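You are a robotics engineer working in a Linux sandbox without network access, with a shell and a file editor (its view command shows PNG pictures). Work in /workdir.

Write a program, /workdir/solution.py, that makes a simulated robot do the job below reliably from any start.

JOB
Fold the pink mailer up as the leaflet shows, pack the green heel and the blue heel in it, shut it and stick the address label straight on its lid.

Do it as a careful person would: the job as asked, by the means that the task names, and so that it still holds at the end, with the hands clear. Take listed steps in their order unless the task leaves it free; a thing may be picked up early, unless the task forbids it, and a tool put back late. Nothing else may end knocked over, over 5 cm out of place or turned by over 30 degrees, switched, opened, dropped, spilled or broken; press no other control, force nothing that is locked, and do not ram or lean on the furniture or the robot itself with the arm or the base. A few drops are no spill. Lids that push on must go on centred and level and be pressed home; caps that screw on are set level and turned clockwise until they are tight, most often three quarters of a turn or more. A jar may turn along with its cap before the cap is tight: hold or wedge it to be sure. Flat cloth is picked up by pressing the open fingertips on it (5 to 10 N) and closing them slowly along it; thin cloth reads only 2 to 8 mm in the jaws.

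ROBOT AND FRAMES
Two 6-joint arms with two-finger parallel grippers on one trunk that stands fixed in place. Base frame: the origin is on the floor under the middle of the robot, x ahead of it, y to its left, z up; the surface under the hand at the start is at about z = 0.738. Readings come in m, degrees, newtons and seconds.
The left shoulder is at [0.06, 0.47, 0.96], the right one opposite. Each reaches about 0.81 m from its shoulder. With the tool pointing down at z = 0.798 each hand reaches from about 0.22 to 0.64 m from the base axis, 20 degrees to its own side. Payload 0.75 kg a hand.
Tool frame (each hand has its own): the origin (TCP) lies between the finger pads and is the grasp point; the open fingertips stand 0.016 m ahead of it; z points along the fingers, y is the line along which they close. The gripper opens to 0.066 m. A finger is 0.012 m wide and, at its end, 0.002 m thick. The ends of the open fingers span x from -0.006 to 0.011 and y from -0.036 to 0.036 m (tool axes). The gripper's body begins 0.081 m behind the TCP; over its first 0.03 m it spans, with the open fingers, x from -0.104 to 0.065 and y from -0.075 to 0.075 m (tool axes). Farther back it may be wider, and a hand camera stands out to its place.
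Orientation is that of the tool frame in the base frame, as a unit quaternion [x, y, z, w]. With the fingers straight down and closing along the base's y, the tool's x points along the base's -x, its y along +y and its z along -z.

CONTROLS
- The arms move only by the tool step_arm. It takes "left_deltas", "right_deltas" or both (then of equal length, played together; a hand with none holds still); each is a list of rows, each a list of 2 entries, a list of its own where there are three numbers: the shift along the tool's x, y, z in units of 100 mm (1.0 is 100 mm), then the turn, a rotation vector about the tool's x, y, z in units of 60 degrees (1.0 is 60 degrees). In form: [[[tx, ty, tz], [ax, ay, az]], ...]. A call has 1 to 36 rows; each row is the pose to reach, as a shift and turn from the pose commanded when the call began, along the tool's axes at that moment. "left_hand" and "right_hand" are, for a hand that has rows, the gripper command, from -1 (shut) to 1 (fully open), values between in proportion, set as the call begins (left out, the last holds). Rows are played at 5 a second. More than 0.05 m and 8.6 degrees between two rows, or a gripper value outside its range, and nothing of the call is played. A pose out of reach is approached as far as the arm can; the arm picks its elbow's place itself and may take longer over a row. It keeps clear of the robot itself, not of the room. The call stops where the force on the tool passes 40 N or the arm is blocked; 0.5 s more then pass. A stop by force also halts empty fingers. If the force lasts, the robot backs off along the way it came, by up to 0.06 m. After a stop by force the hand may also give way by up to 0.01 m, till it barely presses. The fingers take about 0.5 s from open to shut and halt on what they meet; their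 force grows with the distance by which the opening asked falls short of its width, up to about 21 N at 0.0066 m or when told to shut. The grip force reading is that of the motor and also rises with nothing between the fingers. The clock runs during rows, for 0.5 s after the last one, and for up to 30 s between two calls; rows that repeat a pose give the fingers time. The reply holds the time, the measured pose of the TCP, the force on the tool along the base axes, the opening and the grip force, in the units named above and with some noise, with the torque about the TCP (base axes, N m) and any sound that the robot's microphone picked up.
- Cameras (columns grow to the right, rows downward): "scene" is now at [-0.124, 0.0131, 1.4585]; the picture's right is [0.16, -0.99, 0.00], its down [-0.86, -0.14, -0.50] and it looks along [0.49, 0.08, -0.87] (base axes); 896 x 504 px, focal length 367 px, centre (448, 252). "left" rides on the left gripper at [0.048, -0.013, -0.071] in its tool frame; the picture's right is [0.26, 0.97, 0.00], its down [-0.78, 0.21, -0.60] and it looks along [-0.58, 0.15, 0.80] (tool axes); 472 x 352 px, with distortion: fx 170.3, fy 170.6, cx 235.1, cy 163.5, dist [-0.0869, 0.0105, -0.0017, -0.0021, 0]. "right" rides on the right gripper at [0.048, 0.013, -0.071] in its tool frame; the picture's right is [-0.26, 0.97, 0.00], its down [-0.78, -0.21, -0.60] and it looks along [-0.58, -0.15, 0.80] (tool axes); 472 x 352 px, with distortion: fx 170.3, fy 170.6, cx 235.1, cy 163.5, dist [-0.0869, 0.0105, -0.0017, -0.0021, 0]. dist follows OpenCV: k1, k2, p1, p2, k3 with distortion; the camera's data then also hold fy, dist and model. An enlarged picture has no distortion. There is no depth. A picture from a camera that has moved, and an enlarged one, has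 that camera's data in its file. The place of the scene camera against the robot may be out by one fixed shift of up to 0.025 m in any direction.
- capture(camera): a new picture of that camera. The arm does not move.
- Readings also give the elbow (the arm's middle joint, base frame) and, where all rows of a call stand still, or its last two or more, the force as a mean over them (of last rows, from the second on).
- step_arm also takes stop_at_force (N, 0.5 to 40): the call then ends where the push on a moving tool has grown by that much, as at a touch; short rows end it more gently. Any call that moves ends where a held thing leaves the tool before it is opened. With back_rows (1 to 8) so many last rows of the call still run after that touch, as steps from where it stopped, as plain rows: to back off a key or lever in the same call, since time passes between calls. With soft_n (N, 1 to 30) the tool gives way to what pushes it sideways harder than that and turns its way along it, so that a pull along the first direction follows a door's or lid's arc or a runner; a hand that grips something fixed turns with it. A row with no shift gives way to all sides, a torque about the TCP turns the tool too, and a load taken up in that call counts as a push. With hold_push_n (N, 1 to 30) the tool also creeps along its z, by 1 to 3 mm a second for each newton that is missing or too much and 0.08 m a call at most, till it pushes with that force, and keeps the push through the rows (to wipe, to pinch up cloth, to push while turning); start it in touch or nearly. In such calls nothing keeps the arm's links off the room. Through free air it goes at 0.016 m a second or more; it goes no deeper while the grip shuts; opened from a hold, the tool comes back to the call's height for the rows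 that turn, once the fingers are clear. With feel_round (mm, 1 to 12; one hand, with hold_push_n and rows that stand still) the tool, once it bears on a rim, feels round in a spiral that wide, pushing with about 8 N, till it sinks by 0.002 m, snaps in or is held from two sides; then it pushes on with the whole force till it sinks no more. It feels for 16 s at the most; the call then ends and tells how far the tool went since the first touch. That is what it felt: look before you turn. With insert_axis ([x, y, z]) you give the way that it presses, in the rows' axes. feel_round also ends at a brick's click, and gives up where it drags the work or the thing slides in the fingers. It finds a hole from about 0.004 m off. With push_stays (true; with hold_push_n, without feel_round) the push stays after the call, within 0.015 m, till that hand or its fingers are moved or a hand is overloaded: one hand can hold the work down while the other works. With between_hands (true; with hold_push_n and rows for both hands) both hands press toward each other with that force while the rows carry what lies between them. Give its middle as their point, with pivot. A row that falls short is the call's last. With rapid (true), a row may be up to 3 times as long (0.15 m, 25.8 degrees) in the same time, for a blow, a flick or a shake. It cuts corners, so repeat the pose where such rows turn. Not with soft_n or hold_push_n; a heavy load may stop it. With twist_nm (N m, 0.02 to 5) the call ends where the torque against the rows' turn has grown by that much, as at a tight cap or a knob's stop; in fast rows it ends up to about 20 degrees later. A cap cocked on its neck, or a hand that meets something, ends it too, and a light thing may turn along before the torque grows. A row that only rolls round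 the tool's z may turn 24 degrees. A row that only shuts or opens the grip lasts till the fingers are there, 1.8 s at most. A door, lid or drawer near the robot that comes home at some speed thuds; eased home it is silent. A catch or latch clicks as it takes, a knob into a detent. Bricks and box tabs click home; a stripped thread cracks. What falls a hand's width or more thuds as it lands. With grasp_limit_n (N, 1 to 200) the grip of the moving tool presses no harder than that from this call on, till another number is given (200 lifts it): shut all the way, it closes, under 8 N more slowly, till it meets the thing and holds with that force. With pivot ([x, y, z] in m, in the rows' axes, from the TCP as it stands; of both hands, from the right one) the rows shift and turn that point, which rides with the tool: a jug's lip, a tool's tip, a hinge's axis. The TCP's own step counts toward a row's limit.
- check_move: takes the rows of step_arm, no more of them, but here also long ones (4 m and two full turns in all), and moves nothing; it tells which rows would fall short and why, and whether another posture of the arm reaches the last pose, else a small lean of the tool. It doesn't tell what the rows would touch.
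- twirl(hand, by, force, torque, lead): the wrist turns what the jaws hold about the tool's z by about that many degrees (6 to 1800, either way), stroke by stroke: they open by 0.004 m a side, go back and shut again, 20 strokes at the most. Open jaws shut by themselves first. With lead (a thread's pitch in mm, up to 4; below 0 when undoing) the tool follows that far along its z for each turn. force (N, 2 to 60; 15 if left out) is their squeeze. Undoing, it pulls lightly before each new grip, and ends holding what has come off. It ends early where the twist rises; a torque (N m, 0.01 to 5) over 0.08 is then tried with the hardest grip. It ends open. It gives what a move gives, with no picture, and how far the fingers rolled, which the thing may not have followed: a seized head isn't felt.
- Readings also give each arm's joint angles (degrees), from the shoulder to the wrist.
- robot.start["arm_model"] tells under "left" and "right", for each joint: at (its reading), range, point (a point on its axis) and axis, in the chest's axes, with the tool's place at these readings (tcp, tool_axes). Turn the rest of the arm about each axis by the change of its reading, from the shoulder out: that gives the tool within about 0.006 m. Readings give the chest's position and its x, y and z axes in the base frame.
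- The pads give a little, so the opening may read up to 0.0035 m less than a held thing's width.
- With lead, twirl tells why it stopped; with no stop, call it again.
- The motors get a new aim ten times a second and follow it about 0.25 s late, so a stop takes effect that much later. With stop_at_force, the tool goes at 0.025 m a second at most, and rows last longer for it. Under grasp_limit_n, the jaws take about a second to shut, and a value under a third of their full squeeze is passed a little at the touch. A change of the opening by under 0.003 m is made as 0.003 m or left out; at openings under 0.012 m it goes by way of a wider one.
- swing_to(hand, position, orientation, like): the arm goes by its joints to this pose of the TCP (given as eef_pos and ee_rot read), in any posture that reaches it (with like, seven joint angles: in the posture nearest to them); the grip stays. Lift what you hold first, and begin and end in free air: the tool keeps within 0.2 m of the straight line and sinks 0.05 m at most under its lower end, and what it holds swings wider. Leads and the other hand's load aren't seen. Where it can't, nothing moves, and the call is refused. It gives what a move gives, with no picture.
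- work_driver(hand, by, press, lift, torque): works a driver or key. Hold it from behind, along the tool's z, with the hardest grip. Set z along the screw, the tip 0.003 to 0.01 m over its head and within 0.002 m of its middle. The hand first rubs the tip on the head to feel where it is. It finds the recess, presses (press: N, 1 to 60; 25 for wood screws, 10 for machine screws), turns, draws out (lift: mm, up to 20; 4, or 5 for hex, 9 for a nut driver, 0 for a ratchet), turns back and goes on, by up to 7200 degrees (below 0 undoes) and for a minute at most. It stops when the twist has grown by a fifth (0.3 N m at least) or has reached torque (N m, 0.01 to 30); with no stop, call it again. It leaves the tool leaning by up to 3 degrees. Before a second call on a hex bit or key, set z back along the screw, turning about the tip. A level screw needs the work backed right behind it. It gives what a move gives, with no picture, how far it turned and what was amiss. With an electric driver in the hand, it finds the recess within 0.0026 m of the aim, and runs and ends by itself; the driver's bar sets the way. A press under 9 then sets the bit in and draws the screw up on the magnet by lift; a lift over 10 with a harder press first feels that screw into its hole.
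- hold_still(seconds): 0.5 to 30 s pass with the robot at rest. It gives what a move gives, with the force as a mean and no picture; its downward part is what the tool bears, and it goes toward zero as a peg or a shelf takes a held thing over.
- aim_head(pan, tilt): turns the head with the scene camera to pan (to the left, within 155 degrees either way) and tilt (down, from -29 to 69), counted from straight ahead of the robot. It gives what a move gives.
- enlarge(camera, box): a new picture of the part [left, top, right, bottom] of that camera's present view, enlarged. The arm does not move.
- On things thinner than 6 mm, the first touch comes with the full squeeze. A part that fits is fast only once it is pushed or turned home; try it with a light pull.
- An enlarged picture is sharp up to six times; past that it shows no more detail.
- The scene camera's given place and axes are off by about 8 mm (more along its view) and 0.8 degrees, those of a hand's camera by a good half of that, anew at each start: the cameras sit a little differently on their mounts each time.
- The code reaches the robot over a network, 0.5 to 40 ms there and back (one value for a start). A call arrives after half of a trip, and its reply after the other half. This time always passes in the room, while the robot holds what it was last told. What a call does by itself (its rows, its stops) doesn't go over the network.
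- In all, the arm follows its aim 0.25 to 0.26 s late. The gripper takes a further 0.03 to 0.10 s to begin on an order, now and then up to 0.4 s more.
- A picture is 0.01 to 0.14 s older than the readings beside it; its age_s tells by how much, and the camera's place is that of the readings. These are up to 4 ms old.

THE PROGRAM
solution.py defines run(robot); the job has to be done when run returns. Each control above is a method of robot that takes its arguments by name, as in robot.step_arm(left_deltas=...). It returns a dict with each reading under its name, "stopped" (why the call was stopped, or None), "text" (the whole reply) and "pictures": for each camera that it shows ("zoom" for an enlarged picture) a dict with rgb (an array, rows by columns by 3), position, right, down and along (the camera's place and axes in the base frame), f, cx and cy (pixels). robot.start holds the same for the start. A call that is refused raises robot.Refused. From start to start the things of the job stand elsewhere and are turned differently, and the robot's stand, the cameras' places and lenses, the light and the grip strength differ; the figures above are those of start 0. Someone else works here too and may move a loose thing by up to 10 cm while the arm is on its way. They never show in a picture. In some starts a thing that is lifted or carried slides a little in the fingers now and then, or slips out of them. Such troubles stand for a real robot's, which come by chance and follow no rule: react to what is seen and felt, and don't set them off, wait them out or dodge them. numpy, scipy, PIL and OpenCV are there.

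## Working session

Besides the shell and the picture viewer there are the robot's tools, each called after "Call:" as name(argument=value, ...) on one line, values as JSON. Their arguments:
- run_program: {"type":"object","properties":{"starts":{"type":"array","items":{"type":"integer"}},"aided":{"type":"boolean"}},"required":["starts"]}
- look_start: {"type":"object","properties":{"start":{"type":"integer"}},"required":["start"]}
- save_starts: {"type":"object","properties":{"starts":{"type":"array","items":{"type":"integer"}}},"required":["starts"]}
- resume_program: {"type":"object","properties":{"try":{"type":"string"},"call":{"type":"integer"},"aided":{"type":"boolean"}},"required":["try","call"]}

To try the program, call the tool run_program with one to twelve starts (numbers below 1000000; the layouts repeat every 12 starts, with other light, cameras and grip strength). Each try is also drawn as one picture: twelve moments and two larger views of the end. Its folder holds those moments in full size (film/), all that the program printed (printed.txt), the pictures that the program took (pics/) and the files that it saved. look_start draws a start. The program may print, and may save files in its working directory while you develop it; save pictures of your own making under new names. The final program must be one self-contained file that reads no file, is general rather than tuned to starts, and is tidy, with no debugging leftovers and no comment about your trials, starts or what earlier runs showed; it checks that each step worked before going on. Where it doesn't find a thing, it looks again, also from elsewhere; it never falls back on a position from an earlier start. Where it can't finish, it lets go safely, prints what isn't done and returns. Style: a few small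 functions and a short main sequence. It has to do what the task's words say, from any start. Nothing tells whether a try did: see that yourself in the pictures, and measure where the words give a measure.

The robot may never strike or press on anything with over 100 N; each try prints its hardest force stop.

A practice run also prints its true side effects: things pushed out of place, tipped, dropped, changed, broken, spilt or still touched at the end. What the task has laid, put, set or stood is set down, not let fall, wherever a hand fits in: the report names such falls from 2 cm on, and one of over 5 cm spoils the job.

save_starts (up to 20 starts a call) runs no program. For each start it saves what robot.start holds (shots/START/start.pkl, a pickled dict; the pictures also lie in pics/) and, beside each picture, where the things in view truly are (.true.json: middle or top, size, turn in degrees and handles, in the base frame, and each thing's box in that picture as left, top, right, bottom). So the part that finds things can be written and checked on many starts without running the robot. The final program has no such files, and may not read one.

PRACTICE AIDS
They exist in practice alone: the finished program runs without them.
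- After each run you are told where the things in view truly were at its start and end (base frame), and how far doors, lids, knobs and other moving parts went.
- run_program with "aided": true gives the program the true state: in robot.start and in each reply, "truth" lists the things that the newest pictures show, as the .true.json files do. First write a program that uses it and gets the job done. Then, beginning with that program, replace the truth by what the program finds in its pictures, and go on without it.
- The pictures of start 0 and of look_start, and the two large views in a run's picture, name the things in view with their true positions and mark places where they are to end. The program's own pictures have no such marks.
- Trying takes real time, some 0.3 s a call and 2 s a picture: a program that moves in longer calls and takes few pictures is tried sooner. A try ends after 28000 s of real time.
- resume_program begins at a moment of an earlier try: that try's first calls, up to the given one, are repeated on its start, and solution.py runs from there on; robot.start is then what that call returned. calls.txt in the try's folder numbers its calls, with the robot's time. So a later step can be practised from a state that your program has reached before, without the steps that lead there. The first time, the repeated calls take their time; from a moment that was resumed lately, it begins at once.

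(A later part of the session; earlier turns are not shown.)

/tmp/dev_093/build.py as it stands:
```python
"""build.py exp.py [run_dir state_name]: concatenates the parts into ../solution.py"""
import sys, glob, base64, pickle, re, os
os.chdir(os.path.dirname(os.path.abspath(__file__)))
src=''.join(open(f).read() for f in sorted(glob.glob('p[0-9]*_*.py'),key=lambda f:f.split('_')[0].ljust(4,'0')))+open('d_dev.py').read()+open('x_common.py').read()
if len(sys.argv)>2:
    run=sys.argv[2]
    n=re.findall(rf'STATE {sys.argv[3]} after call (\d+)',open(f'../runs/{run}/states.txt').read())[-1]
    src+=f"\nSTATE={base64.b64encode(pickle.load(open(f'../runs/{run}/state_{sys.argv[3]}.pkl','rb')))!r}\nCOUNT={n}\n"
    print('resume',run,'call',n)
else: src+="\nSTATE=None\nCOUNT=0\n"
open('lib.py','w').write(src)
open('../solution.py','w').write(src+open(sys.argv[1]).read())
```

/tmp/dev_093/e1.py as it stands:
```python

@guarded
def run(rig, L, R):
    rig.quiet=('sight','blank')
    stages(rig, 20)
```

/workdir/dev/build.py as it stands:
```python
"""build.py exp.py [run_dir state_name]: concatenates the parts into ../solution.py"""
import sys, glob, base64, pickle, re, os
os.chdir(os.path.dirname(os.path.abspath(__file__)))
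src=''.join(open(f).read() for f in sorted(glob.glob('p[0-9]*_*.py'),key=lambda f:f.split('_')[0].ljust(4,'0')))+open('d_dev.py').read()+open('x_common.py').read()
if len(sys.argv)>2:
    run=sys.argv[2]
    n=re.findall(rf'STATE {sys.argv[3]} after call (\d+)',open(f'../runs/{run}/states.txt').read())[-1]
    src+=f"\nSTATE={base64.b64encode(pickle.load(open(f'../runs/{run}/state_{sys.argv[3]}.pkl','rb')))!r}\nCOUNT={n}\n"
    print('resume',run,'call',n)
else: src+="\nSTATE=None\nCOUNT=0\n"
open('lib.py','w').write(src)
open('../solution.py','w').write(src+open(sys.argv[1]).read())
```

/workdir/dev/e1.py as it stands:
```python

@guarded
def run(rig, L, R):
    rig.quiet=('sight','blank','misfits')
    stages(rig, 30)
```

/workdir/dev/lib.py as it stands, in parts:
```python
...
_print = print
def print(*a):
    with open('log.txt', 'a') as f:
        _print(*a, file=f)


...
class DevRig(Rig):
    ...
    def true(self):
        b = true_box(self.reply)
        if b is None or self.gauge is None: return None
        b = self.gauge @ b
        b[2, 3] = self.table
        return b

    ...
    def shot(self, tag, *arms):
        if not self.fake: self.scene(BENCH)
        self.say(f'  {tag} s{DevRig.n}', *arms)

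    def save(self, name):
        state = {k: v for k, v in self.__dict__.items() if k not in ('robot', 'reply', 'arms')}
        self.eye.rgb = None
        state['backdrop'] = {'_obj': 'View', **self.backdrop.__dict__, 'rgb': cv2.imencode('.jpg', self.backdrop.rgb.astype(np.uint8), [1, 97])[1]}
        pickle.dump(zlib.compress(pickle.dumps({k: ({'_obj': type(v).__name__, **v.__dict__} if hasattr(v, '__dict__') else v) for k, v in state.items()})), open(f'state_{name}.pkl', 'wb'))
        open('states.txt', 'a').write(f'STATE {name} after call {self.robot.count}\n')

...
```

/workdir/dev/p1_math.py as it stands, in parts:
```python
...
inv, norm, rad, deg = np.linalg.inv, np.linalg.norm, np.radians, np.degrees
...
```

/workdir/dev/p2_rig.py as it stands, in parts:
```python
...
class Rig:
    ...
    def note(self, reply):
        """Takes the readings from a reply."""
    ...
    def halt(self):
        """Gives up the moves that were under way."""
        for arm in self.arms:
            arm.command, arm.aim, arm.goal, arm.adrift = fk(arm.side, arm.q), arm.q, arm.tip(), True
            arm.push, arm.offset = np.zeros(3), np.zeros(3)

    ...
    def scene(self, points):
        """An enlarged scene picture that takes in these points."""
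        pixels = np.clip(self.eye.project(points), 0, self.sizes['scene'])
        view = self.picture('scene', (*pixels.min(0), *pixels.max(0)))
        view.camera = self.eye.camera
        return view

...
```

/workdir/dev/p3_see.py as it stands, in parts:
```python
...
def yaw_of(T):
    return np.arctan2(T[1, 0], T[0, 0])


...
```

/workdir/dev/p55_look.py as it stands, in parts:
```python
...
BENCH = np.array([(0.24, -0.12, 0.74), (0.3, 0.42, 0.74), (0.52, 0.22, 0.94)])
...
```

View /tmp/v72.png

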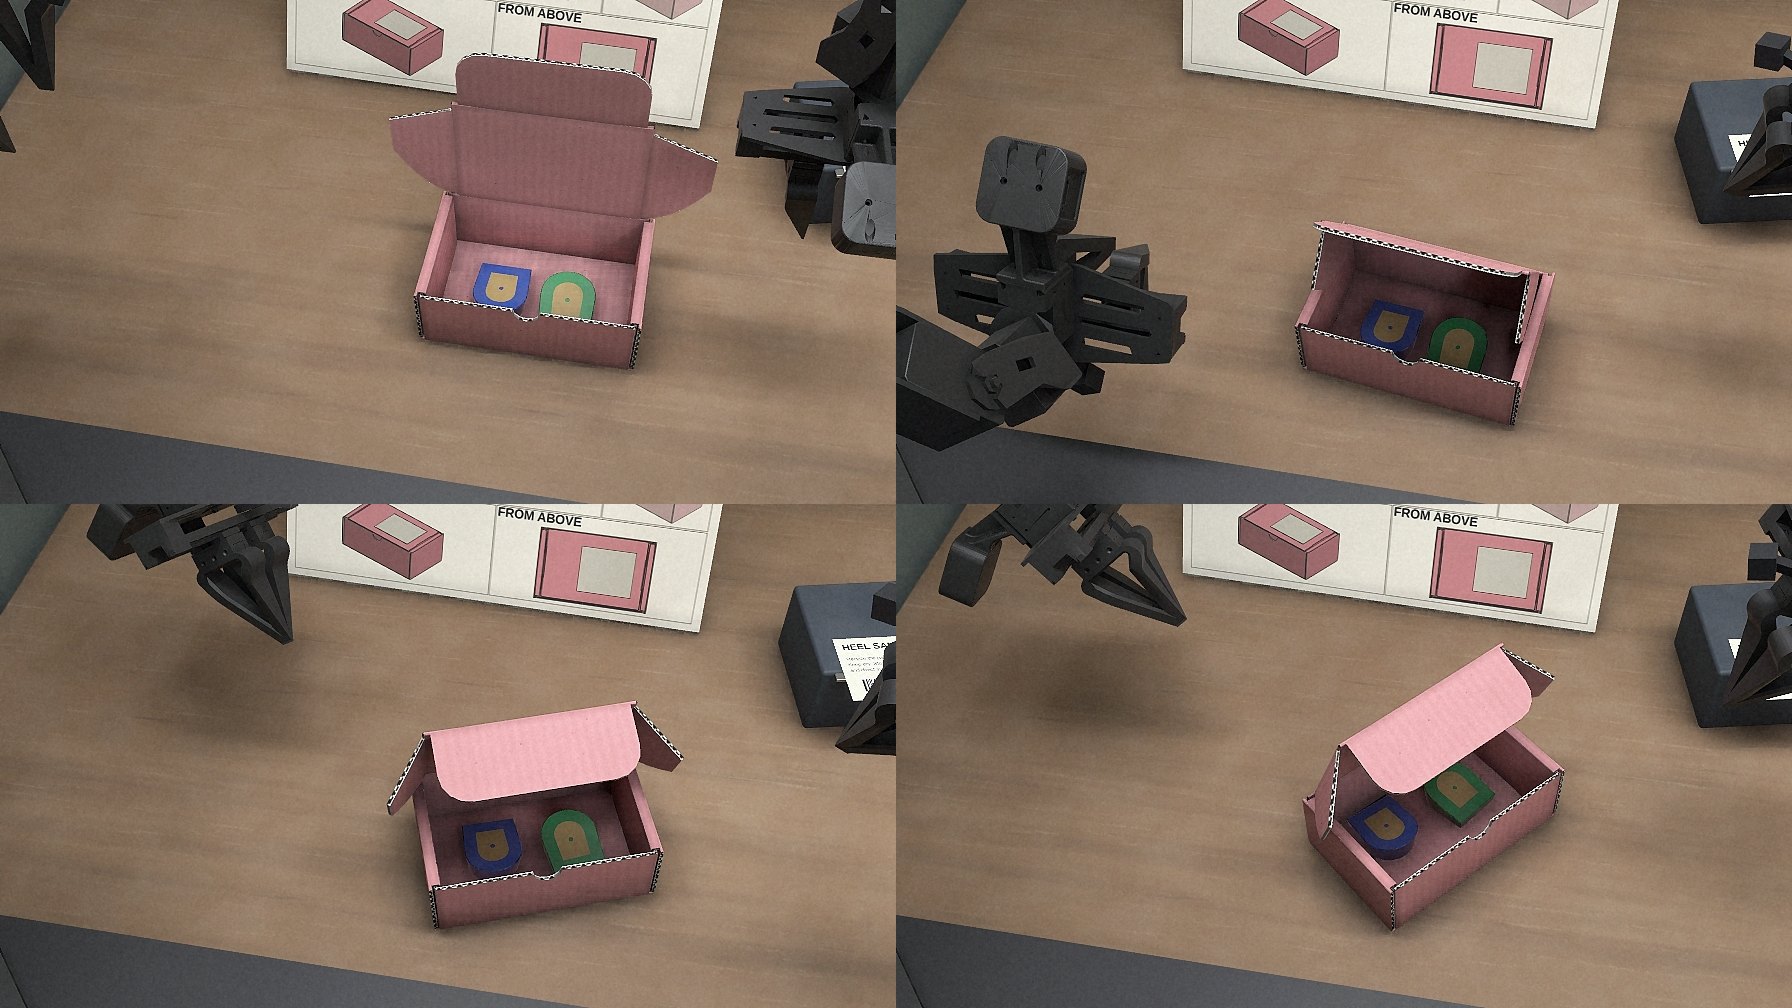

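```bash
cd /workdir; python3 - <<'EOF'
from PIL import Image
a=Image.open('runs/112_start72/pics/549_zoom.png').convert('RGB').crop((370,190,690,440)).resize((960,750),Image.LANCZOS)
b=Image.open('runs/112_start83/pics/550_zoom.png').convert('RGB').crop((370,170,690,420)).resize((960,750),Image.LANCZOS)
o=Image.new('RGB',(1920,750)); o.paste(a,(0,0)); o.paste(b,(960,0)); o.point(lambda v:255*(v/255)**.7).save('/tmp/v72b.png')
EOF
cd dev; python3 build.py e1.py; sed -n '/^def tuck_wings/,/^def bend_tuck/p' p5_moves.py; grep -A22 "== 16" ../runs/111_start60/log.txt | cut -c1-220
```

```text
def tuck_wings(rig):
    """Bends both wings in and carries the lid down by them till they are inside the box."""
    def at(arm, lid, wing, back=0):
        leaning, bent = rig.angles.get(LID, 0), rig.angles.get(('wing', arm.side), 0)
        return wing_pose(rig, arm.side, max(lid, leaning), max(wing, min(bent, 52)), back)

    def both(*stages, grip=None, rest=1):
        rig.play({arm: [at(arm, *stage) for stage in stages] for arm in rig.arms},
                 grip and dict.fromkeys(rig.arms, grip), rest)
    for arm in rig.arms:
        come(rig, arm, at(arm, 0, 0, 50), 40)
        rig.go(arm, at(arm, 0, 0, 50))
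    both(*[(0, 0, back) for back in (35, 20, 10, 0)])
    both((0, 0), grip=1e-9, rest=3)
    rig.mark('wings', *rig.arms)
    both(*[(0, wing) for wing in range(5, 51, 5)], rest=0)
    for arm in rig.arms:
        arm.push = -4 * arm.side * rig.box[:3, 0]
    both(*[(0, wing) for wing in range(53, 99, 5)])
    rig.mark('bent', *rig.arms)
    for arm in rig.arms:
        arm.push[2] = -5
    both(*[(lid, 98) for lid in (*range(3, 19, 3), *range(22, 55, 4))])
    rig.mark('lid', *rig.arms)
    hand_over_lid(rig)


def hand_over_lid(rig):
    """The right hand takes the lid over from above and creases it, so that it stays half shut."""
    left, right = rig.arms

    def release(arm, lean):
        arm.push = np.zeros(3)
        rig.play({arm: [wing_pose(rig, arm.side, 50, 88, back, lean) for back in (0, 0, 0, 10, 25, 40, 55)]},
                 {arm: 0.022})
        rig.mark('out', *rig.arms)
        rig.go(arm, pose(arm.side * 0.03 * rig.box[:3, 0]) @ up(arm.goal, 30), step=0.015)
        rig.mark('left', *rig.arms)

    def on_lid(z):
        return hand(rig.box, (10, -20, z), (25, 0), Y)
    left.push = -4 * Z
    right.push = np.zeros(3)
    rig.play({left: [wing_pose(rig, -1, 50, 88, 0, lean) for lean in (10, 5, 0)], right: [wing_pose(rig, 1, 50, 88)]})
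    rig.mark('straight', *rig.arms)
    release(right, 15)
    come(rig, right, on_lid(190), 0)
    rig.go(right, on_lid(190), on_lid(155))
    rig.go(right, on_lid(121), step=0.008)
    rig.shot('on lid', *rig.arms)
    release(left, 0)
    right.push = -6 * Z
    rig.go(right, on_lid(86), step=0.006)
    rig.mark('pressed', right)
    right.push = np.zeros(3)
    rig.go(right, on_lid(150), step=0.012)
    rig.go(right, on_lid(200))
    rig.go(right, aside(rig, right, right.goal))


def bend_tuck(rig, lid, tuck):
== 16 pack the blue heel ok, call 532, t 945
  wings | l (-109,61,128) m(0,2,-2) F(0,4,10) w1.8 g33.1 | r (110,59,130) m(1,0,-1) F(5,-3,1) w1.8 g33.4 | 
  bent | l (-73,31,133) m(-1,4,1) F(-8,-4,1) w5.0 g32.4 | r (73,29,134) m(0,2,2) F(12,-5,0) w4.5 g33.1 | 
  lid | l (-73,-17,80) m(-1,0,0) F(-6,-1,8) w3.9 g33.2 | r (72,-18,79) m(-1,-2,0) F(4,-2,7) w4.5 g33.0 | 
  straight | l (-77,-19,82) m(2,-3,-2) F(-1,-3,2) w2.1 g33.2 | r (78,-16,80) m(0,-1,-4) F(-9,3,-5) w4.1 g33.0 | 
  out | l (-78,-18,81) m(0,-3,-3) F(-2,-1,4) w1.8 g32.6 | r (78,-63,108) m(-1,-1,-2) F(-6,2,-4) w22.1 g0.0 | 
  left | l (-78,-18,81) m(0,-3,-3) F(-3,-1,4) w1.8 g32.8 | r (107,-63,140) m(-2,-1,0) F(-6,1,-3) w22.1 g0.0 | 
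  on lid s44 | l (-78,-18,81) m(0,-3,-4) F(-3,-3,1) w1.8 g32.5 | r (9,-17,129) m(-1,3,8) F(-1,3,6) w0.0 g25.2 | 
  out | l (-78,-64,108) m(1,0,-2) F(5,2,-4) w21.8 g0.0 | r (10,-20,121) m(0,0,0) F(6,-3,2) w0.0 g25.4 | 
  left | l (-110,-64,139) m(-2,0,-2) F(5,0,-4) w21.8 g0.1 | r (10,-20,121) m(0,0,0) F(7,-4,2) w0.0 g25.0 | 
  pressed | r (10,-22,84) m(0,-2,-2) F(-1,0,6) w0.0 g25.0 | 
 look s45 1s cover 0.78 moved 0.0 -18.0 -4.5  L48 lw91 rw90
== 17 tuck the lid's wings in ok, call 561, t 1006
  lid seen 46.5 16 | 
  tuck | l (-2,62,43) m(-2,3,-2) F(2,11,-3) w0.0 g25.6 | r (0,-36,71) m(0,2,1) F(9,-7,3) w0.0 g24.7 | 
  rolled | l (0,60,43) m(0,1,-2) F(2,10,-3) w0.0 g26.0 | r (5,-8,106) m(-2,1,2) F(4,-5,3) w50.5 g1.4 | 
  settled | l (0,60,43) m(0,1,-2) F(3,10,-4) w0.0 g25.7 | r (5,-8,106) m(-2,1,2) F(4,-4,3) w50.5 g1.2 | 
  close | l (1,60,43) m(1,1,-2) F(4,9,-3) w0.0 g25.1 | r (9,-15,79) m(1,5,4) F(1,0,8) w49.9 g3.2 | 
  deep | l (1,59,43) m(1,0,-2) F(3,8,-4) w0.0 g25.7 | r (6,-24,75) m(0,7,6) F(8,-2,6) w50.8 g6.0 | 
  free | r (4,-33,134) m(-2,0,-1) F(5,-3,-2) w49.0 g0.0 | 
  shut | r (9,-30,62) m(3,0,-3) F(1,1,18) w0.0 g25.7 | 
 look s47 0s cover 0.95 moved -3.0 -6.0 0.5  L94 T90
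== 18 shut the lid ok, call 584, t 1056
```

View /tmp/v72b.png

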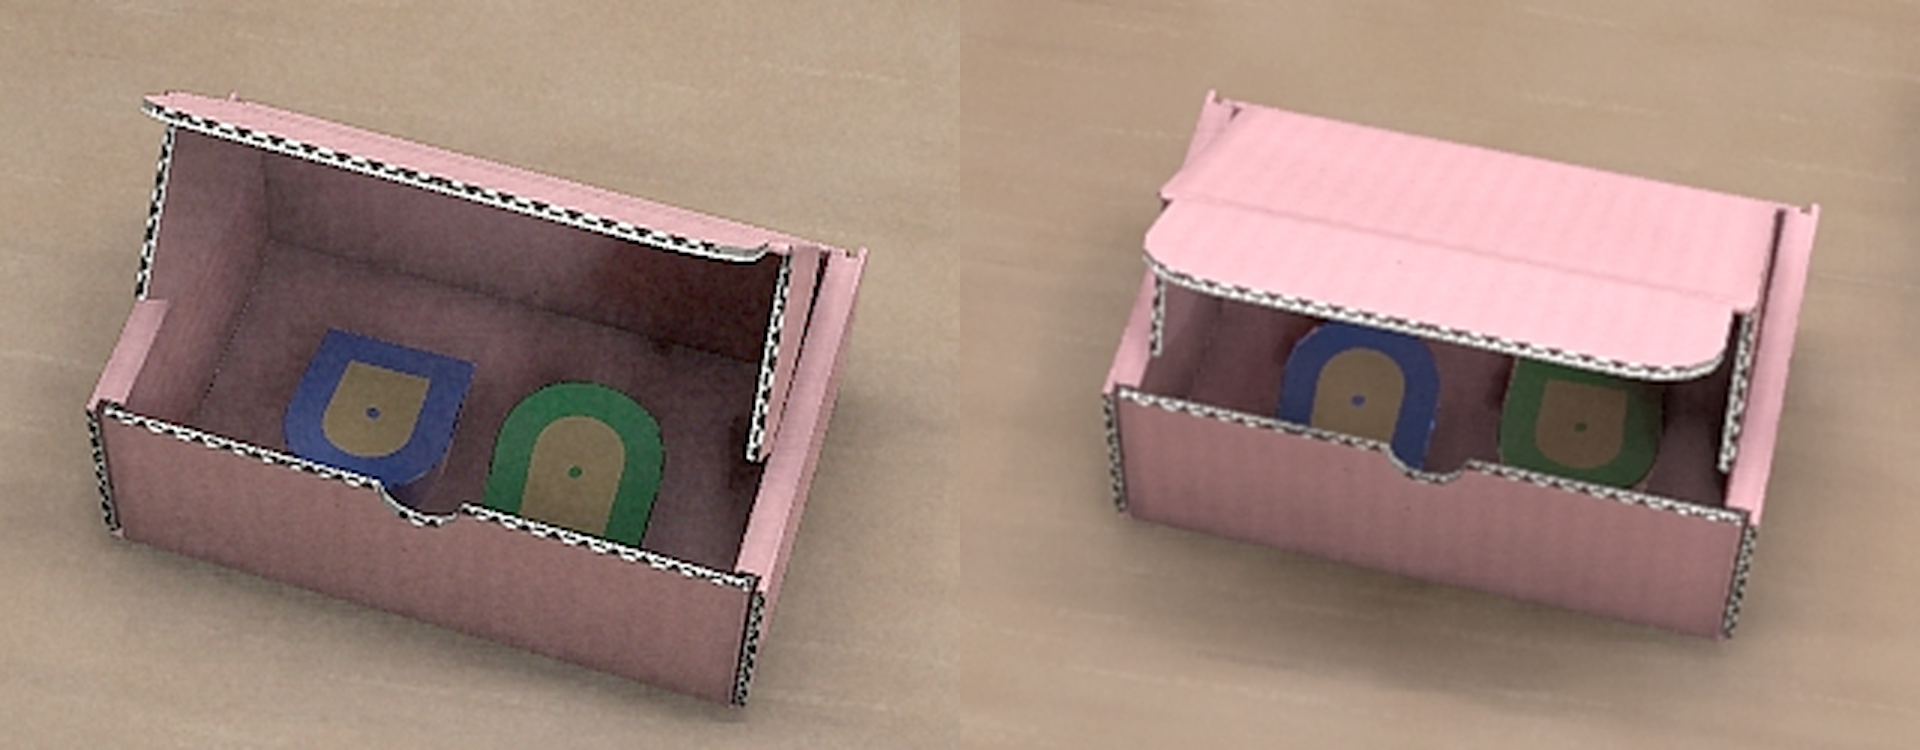

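Call:
run_program(starts=[72], aided=true)

```text
start 72: the program ran to its end; ended at 1121 s after 616 calls; force stops 0; side effects: none; picture: runs/113_start72/film.png
truly, at the start (base frame, m): pink mailer middle [0.304, 0.075, 0.739], turned -66.0 degrees; green heel middle [0.401, 0.393, 0.747], turned 170.0 degrees; pink mailer inside top [0.308, 0.076, 0.741], turned -66.0 degrees; blue heel middle [0.52, 0.429, 0.747], turned -83.0 degrees; address label middle [0.539, -0.195, 0.813], turned -77.0 degrees; pink mailer right outer wall middle [0.352, -0.034, 0.739], turned to -0.0 degrees (shut 90.0, open 0.0); pink mailer right back ear middle [0.424, 0.009, 0.739], turned to 0.0 degrees (shut 90.0, open 0.0); pink mailer right wall top middle [0.366, -0.065, 0.739], turned to 0.0 degrees (shut 90.0, open 0.0); pink mailer back wall middle [0.382, 0.109, 0.739], turned to -0.0 degrees (shut 90.0, open 0.0); pink mailer right front ear middle [0.272, -0.058, 0.739], turned to -0.0 degrees (shut 90.0, open 0.0); pink mailer right inner wall middle [0.38, -0.096, 0.739], turned to 0.0 degrees (shut 90.0, open 0.0); pink mailer front wall middle [0.227, 0.041, 0.739], turned to 0.0 degrees (shut 90.0, open 0.0); pink mailer right lid wing middle [0.498, 0.052, 0.739], turned to 0.0 degrees (shut 90.0, open 0.0); pink mailer left lid wing middle [0.418, 0.233, 0.739], turned to 0.0 degrees (shut 90.0, open 0.0); pink mailer lid middle [0.458, 0.142, 0.739], turned to -0.0 degrees (shut 90.0, open 0.0); pink mailer left back ear middle [0.336, 0.208, 0.739], turned to 0.0 degrees (shut 90.0, open 0.0)
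truly, at the end (base frame, m): pink mailer middle [0.417, 0.08, 0.739], turned -92.0 degrees; green heel middle [0.407, 0.046, 0.75], turned 89.0 degrees; pink mailer inside top [0.421, 0.08, 0.741], turned -92.0 degrees; blue heel middle [0.416, 0.112, 0.75], turned 178.0 degrees; address label middle [0.421, 0.065, 0.8], turned -92.0 degrees; pink mailer left wall top middle [0.419, 0.165, 0.8], turned to 89.5 degrees (shut 90.0, open 0.0); pink mailer right wall top middle [0.414, -0.005, 0.8], turned to 88.6 degrees (shut 90.0, open 0.0); pink mailer left outer wall middle [0.42, 0.168, 0.77], turned to 89.5 degrees (shut 90.0, open 0.0); pink mailer right front ear middle [0.383, -0.004, 0.769], turned to 89.5 degrees (shut 90.0, open 0.0); pink mailer left front ear middle [0.389, 0.166, 0.769], turned to 89.5 degrees (shut 90.0, open 0.0); pink mailer left lid wing middle [0.42, 0.157, 0.776], turned to 89.0 degrees (shut 90.0, open 0.0); pink mailer left inner wall middle [0.419, 0.161, 0.77], turned to 89.8 degrees (shut 90.0, open 0.0); pink mailer right outer wall middle [0.414, -0.009, 0.77], turned to 89.5 degrees (shut 90.0, open 0.0); pink mailer left back ear middle [0.449, 0.164, 0.768], turned to 89.5 degrees (shut 90.0, open 0.0); pink mailer right lid wing middle [0.415, 0.003, 0.775], turned to 89.0 degrees (shut 90.0, open 0.0); pink mailer right inner wall middle [0.414, -0.001, 0.77], turned to 90.7 degrees (shut 90.0, open 0.0)
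truly, parts that move: pink mailer right outer wall turns from 90 (shut) to 0 (open) degrees: -0 at the start, -3.3 to 90.4 on the way, 89.5 at the end; pink mailer right back ear turns from 90 (shut) to 0 (open) degrees: 0 at the start, -46.9 to 156.5 on the way, 89.5 at the end; pink mailer right wall top turns from 90 (shut) to 0 (open) degrees: 0 at the start, -0.4 to 98.4 on the way, 88.6 at the end; pink mailer back wall turns from 90 (shut) to 0 (open) degrees: -0 at the start, -0 to 154.2 on the way, 91 at the end; pink mailer right front ear turns from 90 (shut) to 0 (open) degrees: -0 at the start, -38.3 to 172 on the way, 89.5 at the end; pink mailer right inner wall turns from 90 (shut) to 0 (open) degrees: 0 at the start, 0 to 111.2 on the way, 90.7 at the end; pink mailer front wall turns from 90 (shut) to 0 (open) degrees: 0 at the start, 0 to 151.9 on the way, 89.4 at the end; pink mailer right lid wing turns from 90 (shut) to 0 (open) degrees: 0 at the start, 0 to 95.6 on the way, 89 at the end
```

```bash
cd /workdir/dev; grep -A13 "== 16" ../runs/113_start72/log.txt | cut -c1-220; cat > e_peek.py <<'EOF'

@guarded
def run(rig, L, R):
    rig.note(rig.robot.start)
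    rig.halt()
    rig.scene(BENCH)
    rig.box = rig.true()
    rig.shot('peek', L, R)
    print('box', rig.box[:3, 3] * 1000, deg(yaw_of(rig.box)))
    _print(open('log.txt').read())
EOF
python3 build.py e_peek.py 113_start72 17
```

```text
== 16 pack the blue heel ok, call 486, t 888
  wings | l (-107,58,130) m(2,-1,-1) F(-1,-1,2) w1.9 g29.3 | r (109,59,129) m(0,0,-1) F(1,1,4) w1.9 g29.4 | T5 | off 1.2 2.9 0.1
   ~ box moved -0.4 -8.0 0.0 call 496 l(-98,36,132) r(100,36,132)
  bent | l (-73,29,133) m(0,2,2) F(-10,-4,2) w4.8 g28.8 | r (73,28,133) m(0,1,1) F(12,-5,1) w4.6 g29.5 | L-4 T5 lw93 rw95 | off 1.9 -4.2 0.6 t2
  lid | l (-72,-17,81) m(1,0,1) F(-8,-3,10) w4.1 g29.0 | r (74,-17,79) m(2,0,-1) F(1,1,5) w4.4 g29.1 | L52 lw94 rw96 | off 2.5 -2.5 0.4 t4
   ~ box moved 0.7 4.0 0.7 call 499 l(-75,-18,82) r(79,-16,79)
  straight | l (-75,-18,82) m(3,-3,-2) F(-1,-2,4) w2.0 g29.1 | r (79,-16,79) m(1,-1,-5) F(-8,3,-7) w4.4 g29.1 | L49 | off 3.2 1.5 1.1 t1
  out | l (-76,-19,81) m(2,-3,-4) F(-3,-2,3) w1.9 g29.7 | r (80,-62,109) m(1,0,-1) F(-5,2,-4) w22.4 g0.2 | L49 T5 | off 3.0 -0.1 -0.6
  left | l (-76,-19,81) m(2,-3,-4) F(-5,-2,4) w1.9 g28.8 | r (109,-63,139) m(1,0,-1) F(-5,1,-3) w22.4 g0.0 | L49 T5 | off 2.9 -0.1 -0.6
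  on lid s43 | l (-77,-18,81) m(2,-3,-4) F(-4,-3,2) w1.9 g28.9 | r (9,-18,127) m(-1,2,6) F(-1,3,5) w0.0 g20.2 | L49 T5 | off 2.6 0.9 -0.5
   ~ box moved 1.1 -5.1 -1.6 call 507 l(-79,-63,109)
  out | l (-79,-63,109) m(0,1,-1) F(4,2,-4) w21.9 g0.1 | r (9,-18,122) m(-1,2,1) F(0,1,2) w0.0 g20.6 | L49 T5 | off 3.6 -4.2 -2.1
  left | l (-108,-64,139) m(1,0,-1) F(5,1,-4) w21.9 g0.0 | r (9,-18,122) m(-1,2,1) F(1,1,3) w0.0 g20.8 | L49 T5 | off 3.5 -4.2 -2.4
  pressed | r (11,-22,84) m(1,-2,-2) F(-2,1,5) w0.0 g20.0 | L73 T5 | off 3.7 -6.1 -2.6
resume 113_start72 call 486
```

Call:
resume_program(try="112_start72", call=478, aided=true)

```text
start 72: the program ran to its end; ended at 879 s after 2 calls; force stops 0; side effects: sp box right dust is still touched; sp box left dust is still touched; picture: runs/114_start72/film.png
truly, at the start (base frame, m): pink mailer middle [0.304, 0.075, 0.739], turned -66.0 degrees; green heel middle [0.401, 0.393, 0.747], turned 170.0 degrees; pink mailer inside top [0.308, 0.076, 0.741], turned -66.0 degrees; blue heel middle [0.52, 0.429, 0.747], turned -83.0 degrees; address label middle [0.539, -0.195, 0.813], turned -77.0 degrees; pink mailer right outer wall middle [0.352, -0.034, 0.739], turned to -0.0 degrees (shut 90.0, open 0.0); pink mailer right back ear middle [0.424, 0.009, 0.739], turned to 0.0 degrees (shut 90.0, open 0.0); pink mailer right wall top middle [0.366, -0.065, 0.739], turned to 0.0 degrees (shut 90.0, open 0.0); pink mailer back wall middle [0.382, 0.109, 0.739], turned to -0.0 degrees (shut 90.0, open 0.0); pink mailer right front ear middle [0.272, -0.058, 0.739], turned to -0.0 degrees (shut 90.0, open 0.0); pink mailer right inner wall middle [0.38, -0.096, 0.739], turned to 0.0 degrees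 (shut 90.0, open 0.0); pink mailer front wall middle [0.227, 0.041, 0.739], turned to 0.0 degrees (shut 90.0, open 0.0); pink mailer right lid wing middle [0.498, 0.052, 0.739], turned to 0.0 degrees (shut 90.0, open 0.0); pink mailer left lid wing middle [0.418, 0.233, 0.739], turned to 0.0 degrees (shut 90.0, open 0.0); pink mailer lid middle [0.458, 0.142, 0.739], turned to -0.0 degrees (shut 90.0, open 0.0); pink mailer left back ear middle [0.336, 0.208, 0.739], turned to 0.0 degrees (shut 90.0, open 0.0)
truly, at the end (base frame, m): pink mailer middle [0.398, 0.088, 0.739], turned -91.0 degrees; green heel middle [0.392, 0.06, 0.75], turned 1.0 degrees; pink mailer inside top [0.402, 0.088, 0.741], turned -91.0 degrees; blue heel middle [0.396, 0.117, 0.75], turned 179.0 degrees; address label middle [0.539, -0.195, 0.813], turned -77.0 degrees; pink mailer left lid wing middle [0.457, 0.186, 0.853], turned to 0.2 degrees (shut 90.0, open 0.0); pink mailer right lid wing middle [0.454, -0.012, 0.853], turned to -0.4 degrees (shut 90.0, open 0.0); pink mailer left wall top middle [0.4, 0.173, 0.8], turned to 89.0 degrees (shut 90.0, open 0.0); pink mailer right wall top middle [0.397, 0.002, 0.8], turned to 89.4 degrees (shut 90.0, open 0.0); pink mailer lid middle [0.456, 0.087, 0.853], turned to -1.2 degrees (shut 90.0, open 0.0); pink mailer left back ear middle [0.43, 0.172, 0.769], turned to 89.5 degrees (shut 90.0, open 0.0); pink mailer tuck flap middle [0.457, 0.087, 0.932], turned to 3.2 degrees (shut 90.0, open 0.0); pink mailer right back ear middle [0.428, 0.002, 0.769], turned to 89.5 degrees (shut 90.0, open 0.0); pink mailer left outer wall middle [0.4, 0.176, 0.77], turned to 89.5 degrees (shut 90.0, open 0.0); pink mailer left inner wall middle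 [0.4, 0.169, 0.77], turned to 90.4 degrees (shut 90.0, open 0.0); pink mailer right outer wall middle [0.397, -0.001, 0.77], turned to 89.5 degrees (shut 90.0, open 0.0)
truly, parts that move: pink mailer right outer wall turns from 90 (shut) to 0 (open) degrees: -0 at the start, -25.7 to 90.4 on the way, 89.5 at the end; pink mailer right back ear turns from 90 (shut) to 0 (open) degrees: 0 at the start, -41 to 158.2 on the way, 89.5 at the end; pink mailer right wall top turns from 90 (shut) to 0 (open) degrees: 0 at the start, -0.2 to 97.8 on the way, 89.4 at the end; pink mailer back wall turns from 90 (shut) to 0 (open) degrees: -0 at the start, -0 to 152.4 on the way, 89.1 at the end; pink mailer right front ear turns from 90 (shut) to 0 (open) degrees: -0 at the start, -32.5 to 172 on the way, 89.5 at the end; pink mailer right inner wall turns from 90 (shut) to 0 (open) degrees: 0 at the start, -0.1 to 103.1 on the way, 89.9 at the end; pink mailer front wall turns from 90 (shut) to 0 (open) degrees: 0 at the start, 0 to 150.3 on the way, 89.2 at the end; pink mailer right lid wing turns from 90 (shut) to 0 (open) degrees: 0 at the start, -0.4 to 1.4 on the way, -0.4 at the end
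  peek s2 | l (-109,56,130) m(0,0,0) F(-1,1,5) w1.9 g29.0 | r (109,58,129) m(0,0,0) F(2,-1,1) w1.9 g28.8 | T3 | off 0.0 0.0 -0.0
box [396.2  86.3 739. ] -91.04087910680016
```

Call:
resume_program(try="112_start72", call=481, aided=true)

```text
start 72: the program ran to its end; ended at 888 s after 2 calls; force stops 0; side effects: sp box right dust is still touched; sp box left dust is still touched; picture: runs/115_start72/film.png
truly, at the start (base frame, m): pink mailer middle [0.304, 0.075, 0.739], turned -66.0 degrees; green heel middle [0.401, 0.393, 0.747], turned 170.0 degrees; pink mailer inside top [0.308, 0.076, 0.741], turned -66.0 degrees; blue heel middle [0.52, 0.429, 0.747], turned -83.0 degrees; address label middle [0.539, -0.195, 0.813], turned -77.0 degrees; pink mailer right outer wall middle [0.352, -0.034, 0.739], turned to -0.0 degrees (shut 90.0, open 0.0); pink mailer right back ear middle [0.424, 0.009, 0.739], turned to 0.0 degrees (shut 90.0, open 0.0); pink mailer right wall top middle [0.366, -0.065, 0.739], turned to 0.0 degrees (shut 90.0, open 0.0); pink mailer back wall middle [0.382, 0.109, 0.739], turned to -0.0 degrees (shut 90.0, open 0.0); pink mailer right front ear middle [0.272, -0.058, 0.739], turned to -0.0 degrees (shut 90.0, open 0.0); pink mailer right inner wall middle [0.38, -0.096, 0.739], turned to 0.0 degrees (shut 90.0, open 0.0); pink mailer front wall middle [0.227, 0.041, 0.739], turned to 0.0 degrees (shut 90.0, open 0.0); pink mailer right lid wing middle [0.498, 0.052, 0.739], turned to 0.0 degrees (shut 90.0, open 0.0); pink mailer left lid wing middle [0.418, 0.233, 0.739], turned to 0.0 degrees (shut 90.0, open 0.0); pink mailer lid middle [0.458, 0.142, 0.739], turned to -0.0 degrees (shut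 90.0, open 0.0); pink mailer left back ear middle [0.336, 0.208, 0.739], turned to 0.0 degrees (shut 90.0, open 0.0)
truly, at the end (base frame, m): pink mailer middle [0.394, 0.086, 0.744], turned -90.0 degrees; green heel middle [0.389, 0.059, 0.756], turned 2.0 degrees; pink mailer inside top [0.398, 0.086, 0.745], turned -90.0 degrees; blue heel middle [0.391, 0.116, 0.755], turned -180.0 degrees; address label middle [0.539, -0.195, 0.813], turned -77.0 degrees; pink mailer left lid wing middle [0.399, 0.161, 0.818], turned to 93.7 degrees (shut 90.0, open 0.0); pink mailer right lid wing middle [0.399, 0.011, 0.818], turned to 94.6 degrees (shut 90.0, open 0.0); pink mailer left wall top middle [0.399, 0.171, 0.805], turned to 89.0 degrees (shut 90.0, open 0.0); pink mailer right wall top middle [0.399, 0.001, 0.805], turned to 89.4 degrees (shut 90.0, open 0.0); pink mailer right front ear middle [0.366, 0.001, 0.776], turned to 89.5 degrees (shut 90.0, open 0.0); pink mailer left inner wall middle [0.397, 0.167, 0.775], turned to 90.4 degrees (shut 90.0, open 0.0); pink mailer right inner wall middle [0.397, 0.005, 0.775], turned to 90.0 degrees (shut 90.0, open 0.0); pink mailer left outer wall middle [0.397, 0.174, 0.775], turned to 89.5 degrees (shut 90.0, open 0.0); pink mailer right outer wall middle [0.397, -0.003, 0.775], turned to 89.5 degrees (shut 90.0, open 0.0); pink mailer right back ear middle [0.427, 0.001, 0.771], turned to 89.5 degrees (shut 90.0, open 0.0); pink mailer lid middle [0.414, 0.086, 0.835], turned to 54.4 degrees (shut 90.0, open 0.0)
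truly, parts that move: pink mailer right outer wall turns from 90 (shut) to 0 (open) degrees: -0 at the start, -0 to 89.5 on the way, 89.5 at the end; pink mailer right back ear turns from 90 (shut) to 0 (open) degrees: 0 at the start, 0 to 89.5 on the way, 89.5 at the end; pink mailer right wall top turns from 90 (shut) to 0 (open) degrees: 0 at the start, 0 to 89.4 on the way, 89.4 at the end; pink mailer back wall turns from 90 (shut) to 0 (open) degrees: -0 at the start, -0 to -0 on the way, -0 at the end; pink mailer right front ear turns from 90 (shut) to 0 (open) degrees: -0 at the start, -0 to 89.5 on the way, 89.5 at the end; pink mailer right inner wall turns from 90 (shut) to 0 (open) degrees: 0 at the start, 0 to 90 on the way, 90 at the end; pink mailer front wall turns from 90 (shut) to 0 (open) degrees: 0 at the start, 0 to 0 on the way, 0 at the end; pink mailer right lid wing turns from 90 (shut) to 0 (open) degrees: 0 at the start, -0.4 to 94.6 on the way, 94.6 at the end
  peek s2 | l (-74,-13,82) m(0,0,0) F(-8,-4,11) w3.7 g28.6 | r (72,-14,79) m(0,0,0) F(0,1,4) w4.4 g28.9 | L54 lw94 rw95 | off 0.0 0.0 0.0 t5
box [391.9  84.7 739. ] -90.06482754774431
```

Call:
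resume_program(try="112_start72", call=488, aided=true)

```text
start 72: the program ran to its end; ended at 905 s after 2 calls; force stops 0; side effects: sp box lid is still touched; sp box left dust is still touched; picture: runs/116_start72/film.png
truly, at the start (base frame, m): pink mailer middle [0.304, 0.075, 0.739], turned -66.0 degrees; green heel middle [0.401, 0.393, 0.747], turned 170.0 degrees; pink mailer inside top [0.308, 0.076, 0.741], turned -66.0 degrees; blue heel middle [0.52, 0.429, 0.747], turned -83.0 degrees; address label middle [0.539, -0.195, 0.813], turned -77.0 degrees; pink mailer right outer wall middle [0.352, -0.034, 0.739], turned to -0.0 degrees (shut 90.0, open 0.0); pink mailer right back ear middle [0.424, 0.009, 0.739], turned to 0.0 degrees (shut 90.0, open 0.0); pink mailer right wall top middle [0.366, -0.065, 0.739], turned to 0.0 degrees (shut 90.0, open 0.0); pink mailer back wall middle [0.382, 0.109, 0.739], turned to -0.0 degrees (shut 90.0, open 0.0); pink mailer right front ear middle [0.272, -0.058, 0.739], turned to -0.0 degrees (shut 90.0, open 0.0); pink mailer right inner wall middle [0.38, -0.096, 0.739], turned to 0.0 degrees (shut 90.0, open 0.0); pink mailer front wall middle [0.227, 0.041, 0.739], turned to 0.0 degrees (shut 90.0, open 0.0); pink mailer right lid wing middle [0.498, 0.052, 0.739], turned to 0.0 degrees (shut 90.0, open 0.0); pink mailer left lid wing middle [0.418, 0.233, 0.739], turned to 0.0 degrees (shut 90.0, open 0.0); pink mailer lid middle [0.458, 0.142, 0.739], turned to -0.0 degrees (shut 90.0, open 0.0); pink mailer left back ear middle [0.336, 0.208, 0.739], turned to 0.0 degrees (shut 90.0, open 0.0)
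truly, at the end (base frame, m): pink mailer middle [0.398, 0.086, 0.739], turned -91.0 degrees; green heel middle [0.39, 0.058, 0.75], turned 1.0 degrees; pink mailer inside top [0.402, 0.086, 0.741], turned -91.0 degrees; blue heel middle [0.393, 0.115, 0.75], turned 180.0 degrees; address label middle [0.539, -0.195, 0.813], turned -77.0 degrees; pink mailer left lid wing middle [0.399, 0.164, 0.818], turned to 87.9 degrees (shut 90.0, open 0.0); pink mailer tuck flap middle [0.352, 0.087, 0.886], turned to 3.2 degrees (shut 90.0, open 0.0); pink mailer left wall top middle [0.4, 0.171, 0.8], turned to 88.7 degrees (shut 90.0, open 0.0); pink mailer lid middle [0.412, 0.086, 0.835], turned to 48.2 degrees (shut 90.0, open 0.0); pink mailer left inner wall middle [0.4, 0.167, 0.77], turned to 91.1 degrees (shut 90.0, open 0.0); pink mailer left outer wall middle [0.4, 0.174, 0.77], turned to 89.5 degrees (shut 90.0, open 0.0); pink mailer right lid wing middle [0.395, 0.008, 0.818], turned to 87.9 degrees (shut 90.0, open 0.0); pink mailer front wall middle [0.344, 0.087, 0.769], turned to 89.4 degrees (shut 90.0, open 0.0); pink mailer right wall top middle [0.396, 0.001, 0.8], turned to 88.7 degrees (shut 90.0, open 0.0); pink mailer right inner wall middle [0.396, 0.005, 0.77], turned to 90.6 degrees (shut 90.0, open 0.0); pink mailer back wall middle [0.452, 0.084, 0.77], turned to 90.4 degrees (shut 90.0, open 0.0)
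truly, parts that move: pink mailer right outer wall turns from 90 (shut) to 0 (open) degrees: -0 at the start, -0 to 89.5 on the way, 89.5 at the end; pink mailer right back ear turns from 90 (shut) to 0 (open) degrees: 0 at the start, 0 to 89.5 on the way, 89.5 at the end; pink mailer right wall top turns from 90 (shut) to 0 (open) degrees: 0 at the start, 0 to 89.4 on the way, 88.7 at the end; pink mailer back wall turns from 90 (shut) to 0 (open) degrees: -0 at the start, -0 to 90.4 on the way, 90.4 at the end; pink mailer right front ear turns from 90 (shut) to 0 (open) degrees: -0 at the start, -0 to -0 on the way, -0 at the end; pink mailer right inner wall turns from 90 (shut) to 0 (open) degrees: 0 at the start, 0 to 90.6 on the way, 90.6 at the end; pink mailer front wall turns from 90 (shut) to 0 (open) degrees: 0 at the start, 0 to 89.4 on the way, 89.4 at the end; pink mailer right lid wing turns from 90 (shut) to 0 (open) degrees: 0 at the start, -0.4 to 94.6 on the way, 87.9 at the end
  peek s2 | l (-79,-20,82) m(0,0,0) F(-2,-3,2) w1.9 g28.6 | r (8,-18,129) m(0,0,0) F(0,2,6) w0.0 g19.9 | L48 T3 | off 0.0 0.0 0.0
box [395.9  84.5 739. ] -91.25548879248582
```

Call:
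resume_program(try="112_start72", call=491, aided=true)

```text
start 72: the program ran to its end; ended at 910 s after 2 calls; force stops 0; side effects: sp box lid is still touched; picture: runs/117_start72/film.png
truly, at the start (base frame, m): pink mailer middle [0.304, 0.075, 0.739], turned -66.0 degrees; green heel middle [0.401, 0.393, 0.747], turned 170.0 degrees; pink mailer inside top [0.308, 0.076, 0.741], turned -66.0 degrees; blue heel middle [0.52, 0.429, 0.747], turned -83.0 degrees; address label middle [0.539, -0.195, 0.813], turned -77.0 degrees; pink mailer right outer wall middle [0.352, -0.034, 0.739], turned to -0.0 degrees (shut 90.0, open 0.0); pink mailer right back ear middle [0.424, 0.009, 0.739], turned to 0.0 degrees (shut 90.0, open 0.0); pink mailer right wall top middle [0.366, -0.065, 0.739], turned to 0.0 degrees (shut 90.0, open 0.0); pink mailer back wall middle [0.382, 0.109, 0.739], turned to -0.0 degrees (shut 90.0, open 0.0); pink mailer right front ear middle [0.272, -0.058, 0.739], turned to -0.0 degrees (shut 90.0, open 0.0); pink mailer right inner wall middle [0.38, -0.096, 0.739], turned to 0.0 degrees (shut 90.0, open 0.0); pink mailer front wall middle [0.227, 0.041, 0.739], turned to 0.0 degrees (shut 90.0, open 0.0); pink mailer right lid wing middle [0.498, 0.052, 0.739], turned to 0.0 degrees (shut 90.0, open 0.0); pink mailer left lid wing middle [0.418, 0.233, 0.739], turned to 0.0 degrees (shut 90.0, open 0.0); pink mailer lid middle [0.458, 0.142, 0.739], turned to -0.0 degrees (shut 90.0, open 0.0); pink mailer left back ear middle [0.336, 0.208, 0.739], turned to 0.0 degrees (shut 90.0, open 0.0)
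truly, at the end (base frame, m): pink mailer middle [0.366, 0.084, 0.739], turned -97.0 degrees; green heel middle [0.355, 0.057, 0.75], turned -4.0 degrees; blue heel middle [0.364, 0.114, 0.75], turned 174.0 degrees; address label middle [0.539, -0.195, 0.813], turned -77.0 degrees; pink mailer lid middle [0.373, 0.083, 0.827], turned to 57.7 degrees (shut 90.0, open 0.0); pink mailer right lid wing middle [0.352, 0.008, 0.808], turned to 88.2 degrees (shut 90.0, open 0.0); pink mailer right wall top middle [0.355, 0.0, 0.8], turned to 88.7 degrees (shut 90.0, open 0.0); pink mailer back wall middle [0.418, 0.078, 0.77], turned to 91.3 degrees (shut 90.0, open 0.0); pink mailer tuck flap middle [0.305, 0.092, 0.867], turned to 3.2 degrees (shut 90.0, open 0.0); pink mailer right inner wall middle [0.355, 0.004, 0.77], turned to 90.6 degrees (shut 90.0, open 0.0); pink mailer left lid wing middle [0.371, 0.162, 0.808], turned to 88.2 degrees (shut 90.0, open 0.0); pink mailer front wall middle [0.312, 0.091, 0.769], turned to 89.4 degrees (shut 90.0, open 0.0); pink mailer right outer wall middle [0.354, -0.003, 0.77], turned to 89.5 degrees (shut 90.0, open 0.0); pink mailer left wall top middle [0.376, 0.169, 0.8], turned to 88.4 degrees (shut 90.0, open 0.0); pink mailer right front ear middle [0.325, 0.004, 0.769], turned to 89.5 degrees (shut 90.0, open 0.0); pink mailer left inner wall middle [0.376, 0.165, 0.77], turned to 90.9 degrees (shut 90.0, open 0.0)
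truly, parts that move: pink mailer right outer wall turns from 90 (shut) to 0 (open) degrees: -0 at the start, -0 to 89.5 on the way, 89.5 at the end; pink mailer right back ear turns from 90 (shut) to 0 (open) degrees: 0 at the start, 0 to 0 on the way, 0 at the end; pink mailer right wall top turns from 90 (shut) to 0 (open) degrees: 0 at the start, 0 to 88.7 on the way, 88.7 at the end; pink mailer back wall turns from 90 (shut) to 0 (open) degrees: -0 at the start, -0 to 91.3 on the way, 91.3 at the end; pink mailer right front ear turns from 90 (shut) to 0 (open) degrees: -0 at the start, -0 to 89.5 on the way, 89.5 at the end; pink mailer right inner wall turns from 90 (shut) to 0 (open) degrees: 0 at the start, 0 to 90.6 on the way, 90.6 at the end; pink mailer front wall turns from 90 (shut) to 0 (open) degrees: 0 at the start, 0 to 89.4 on the way, 89.4 at the end; pink mailer right lid wing turns from 90 (shut) to 0 (open) degrees: 0 at the start, 0 to 88.2 on the way, 88.2 at the end
  peek s2 | l (-109,-46,139) m(0,0,0) F(5,1,-4) w21.9 g0.1 | r (6,14,88) m(0,0,0) F(-1,1,7) w0.0 g19.9 | L58 T3 | off 0.0 0.0 -0.0
box [363.6  83.1 739. ] -97.02219629466693
```

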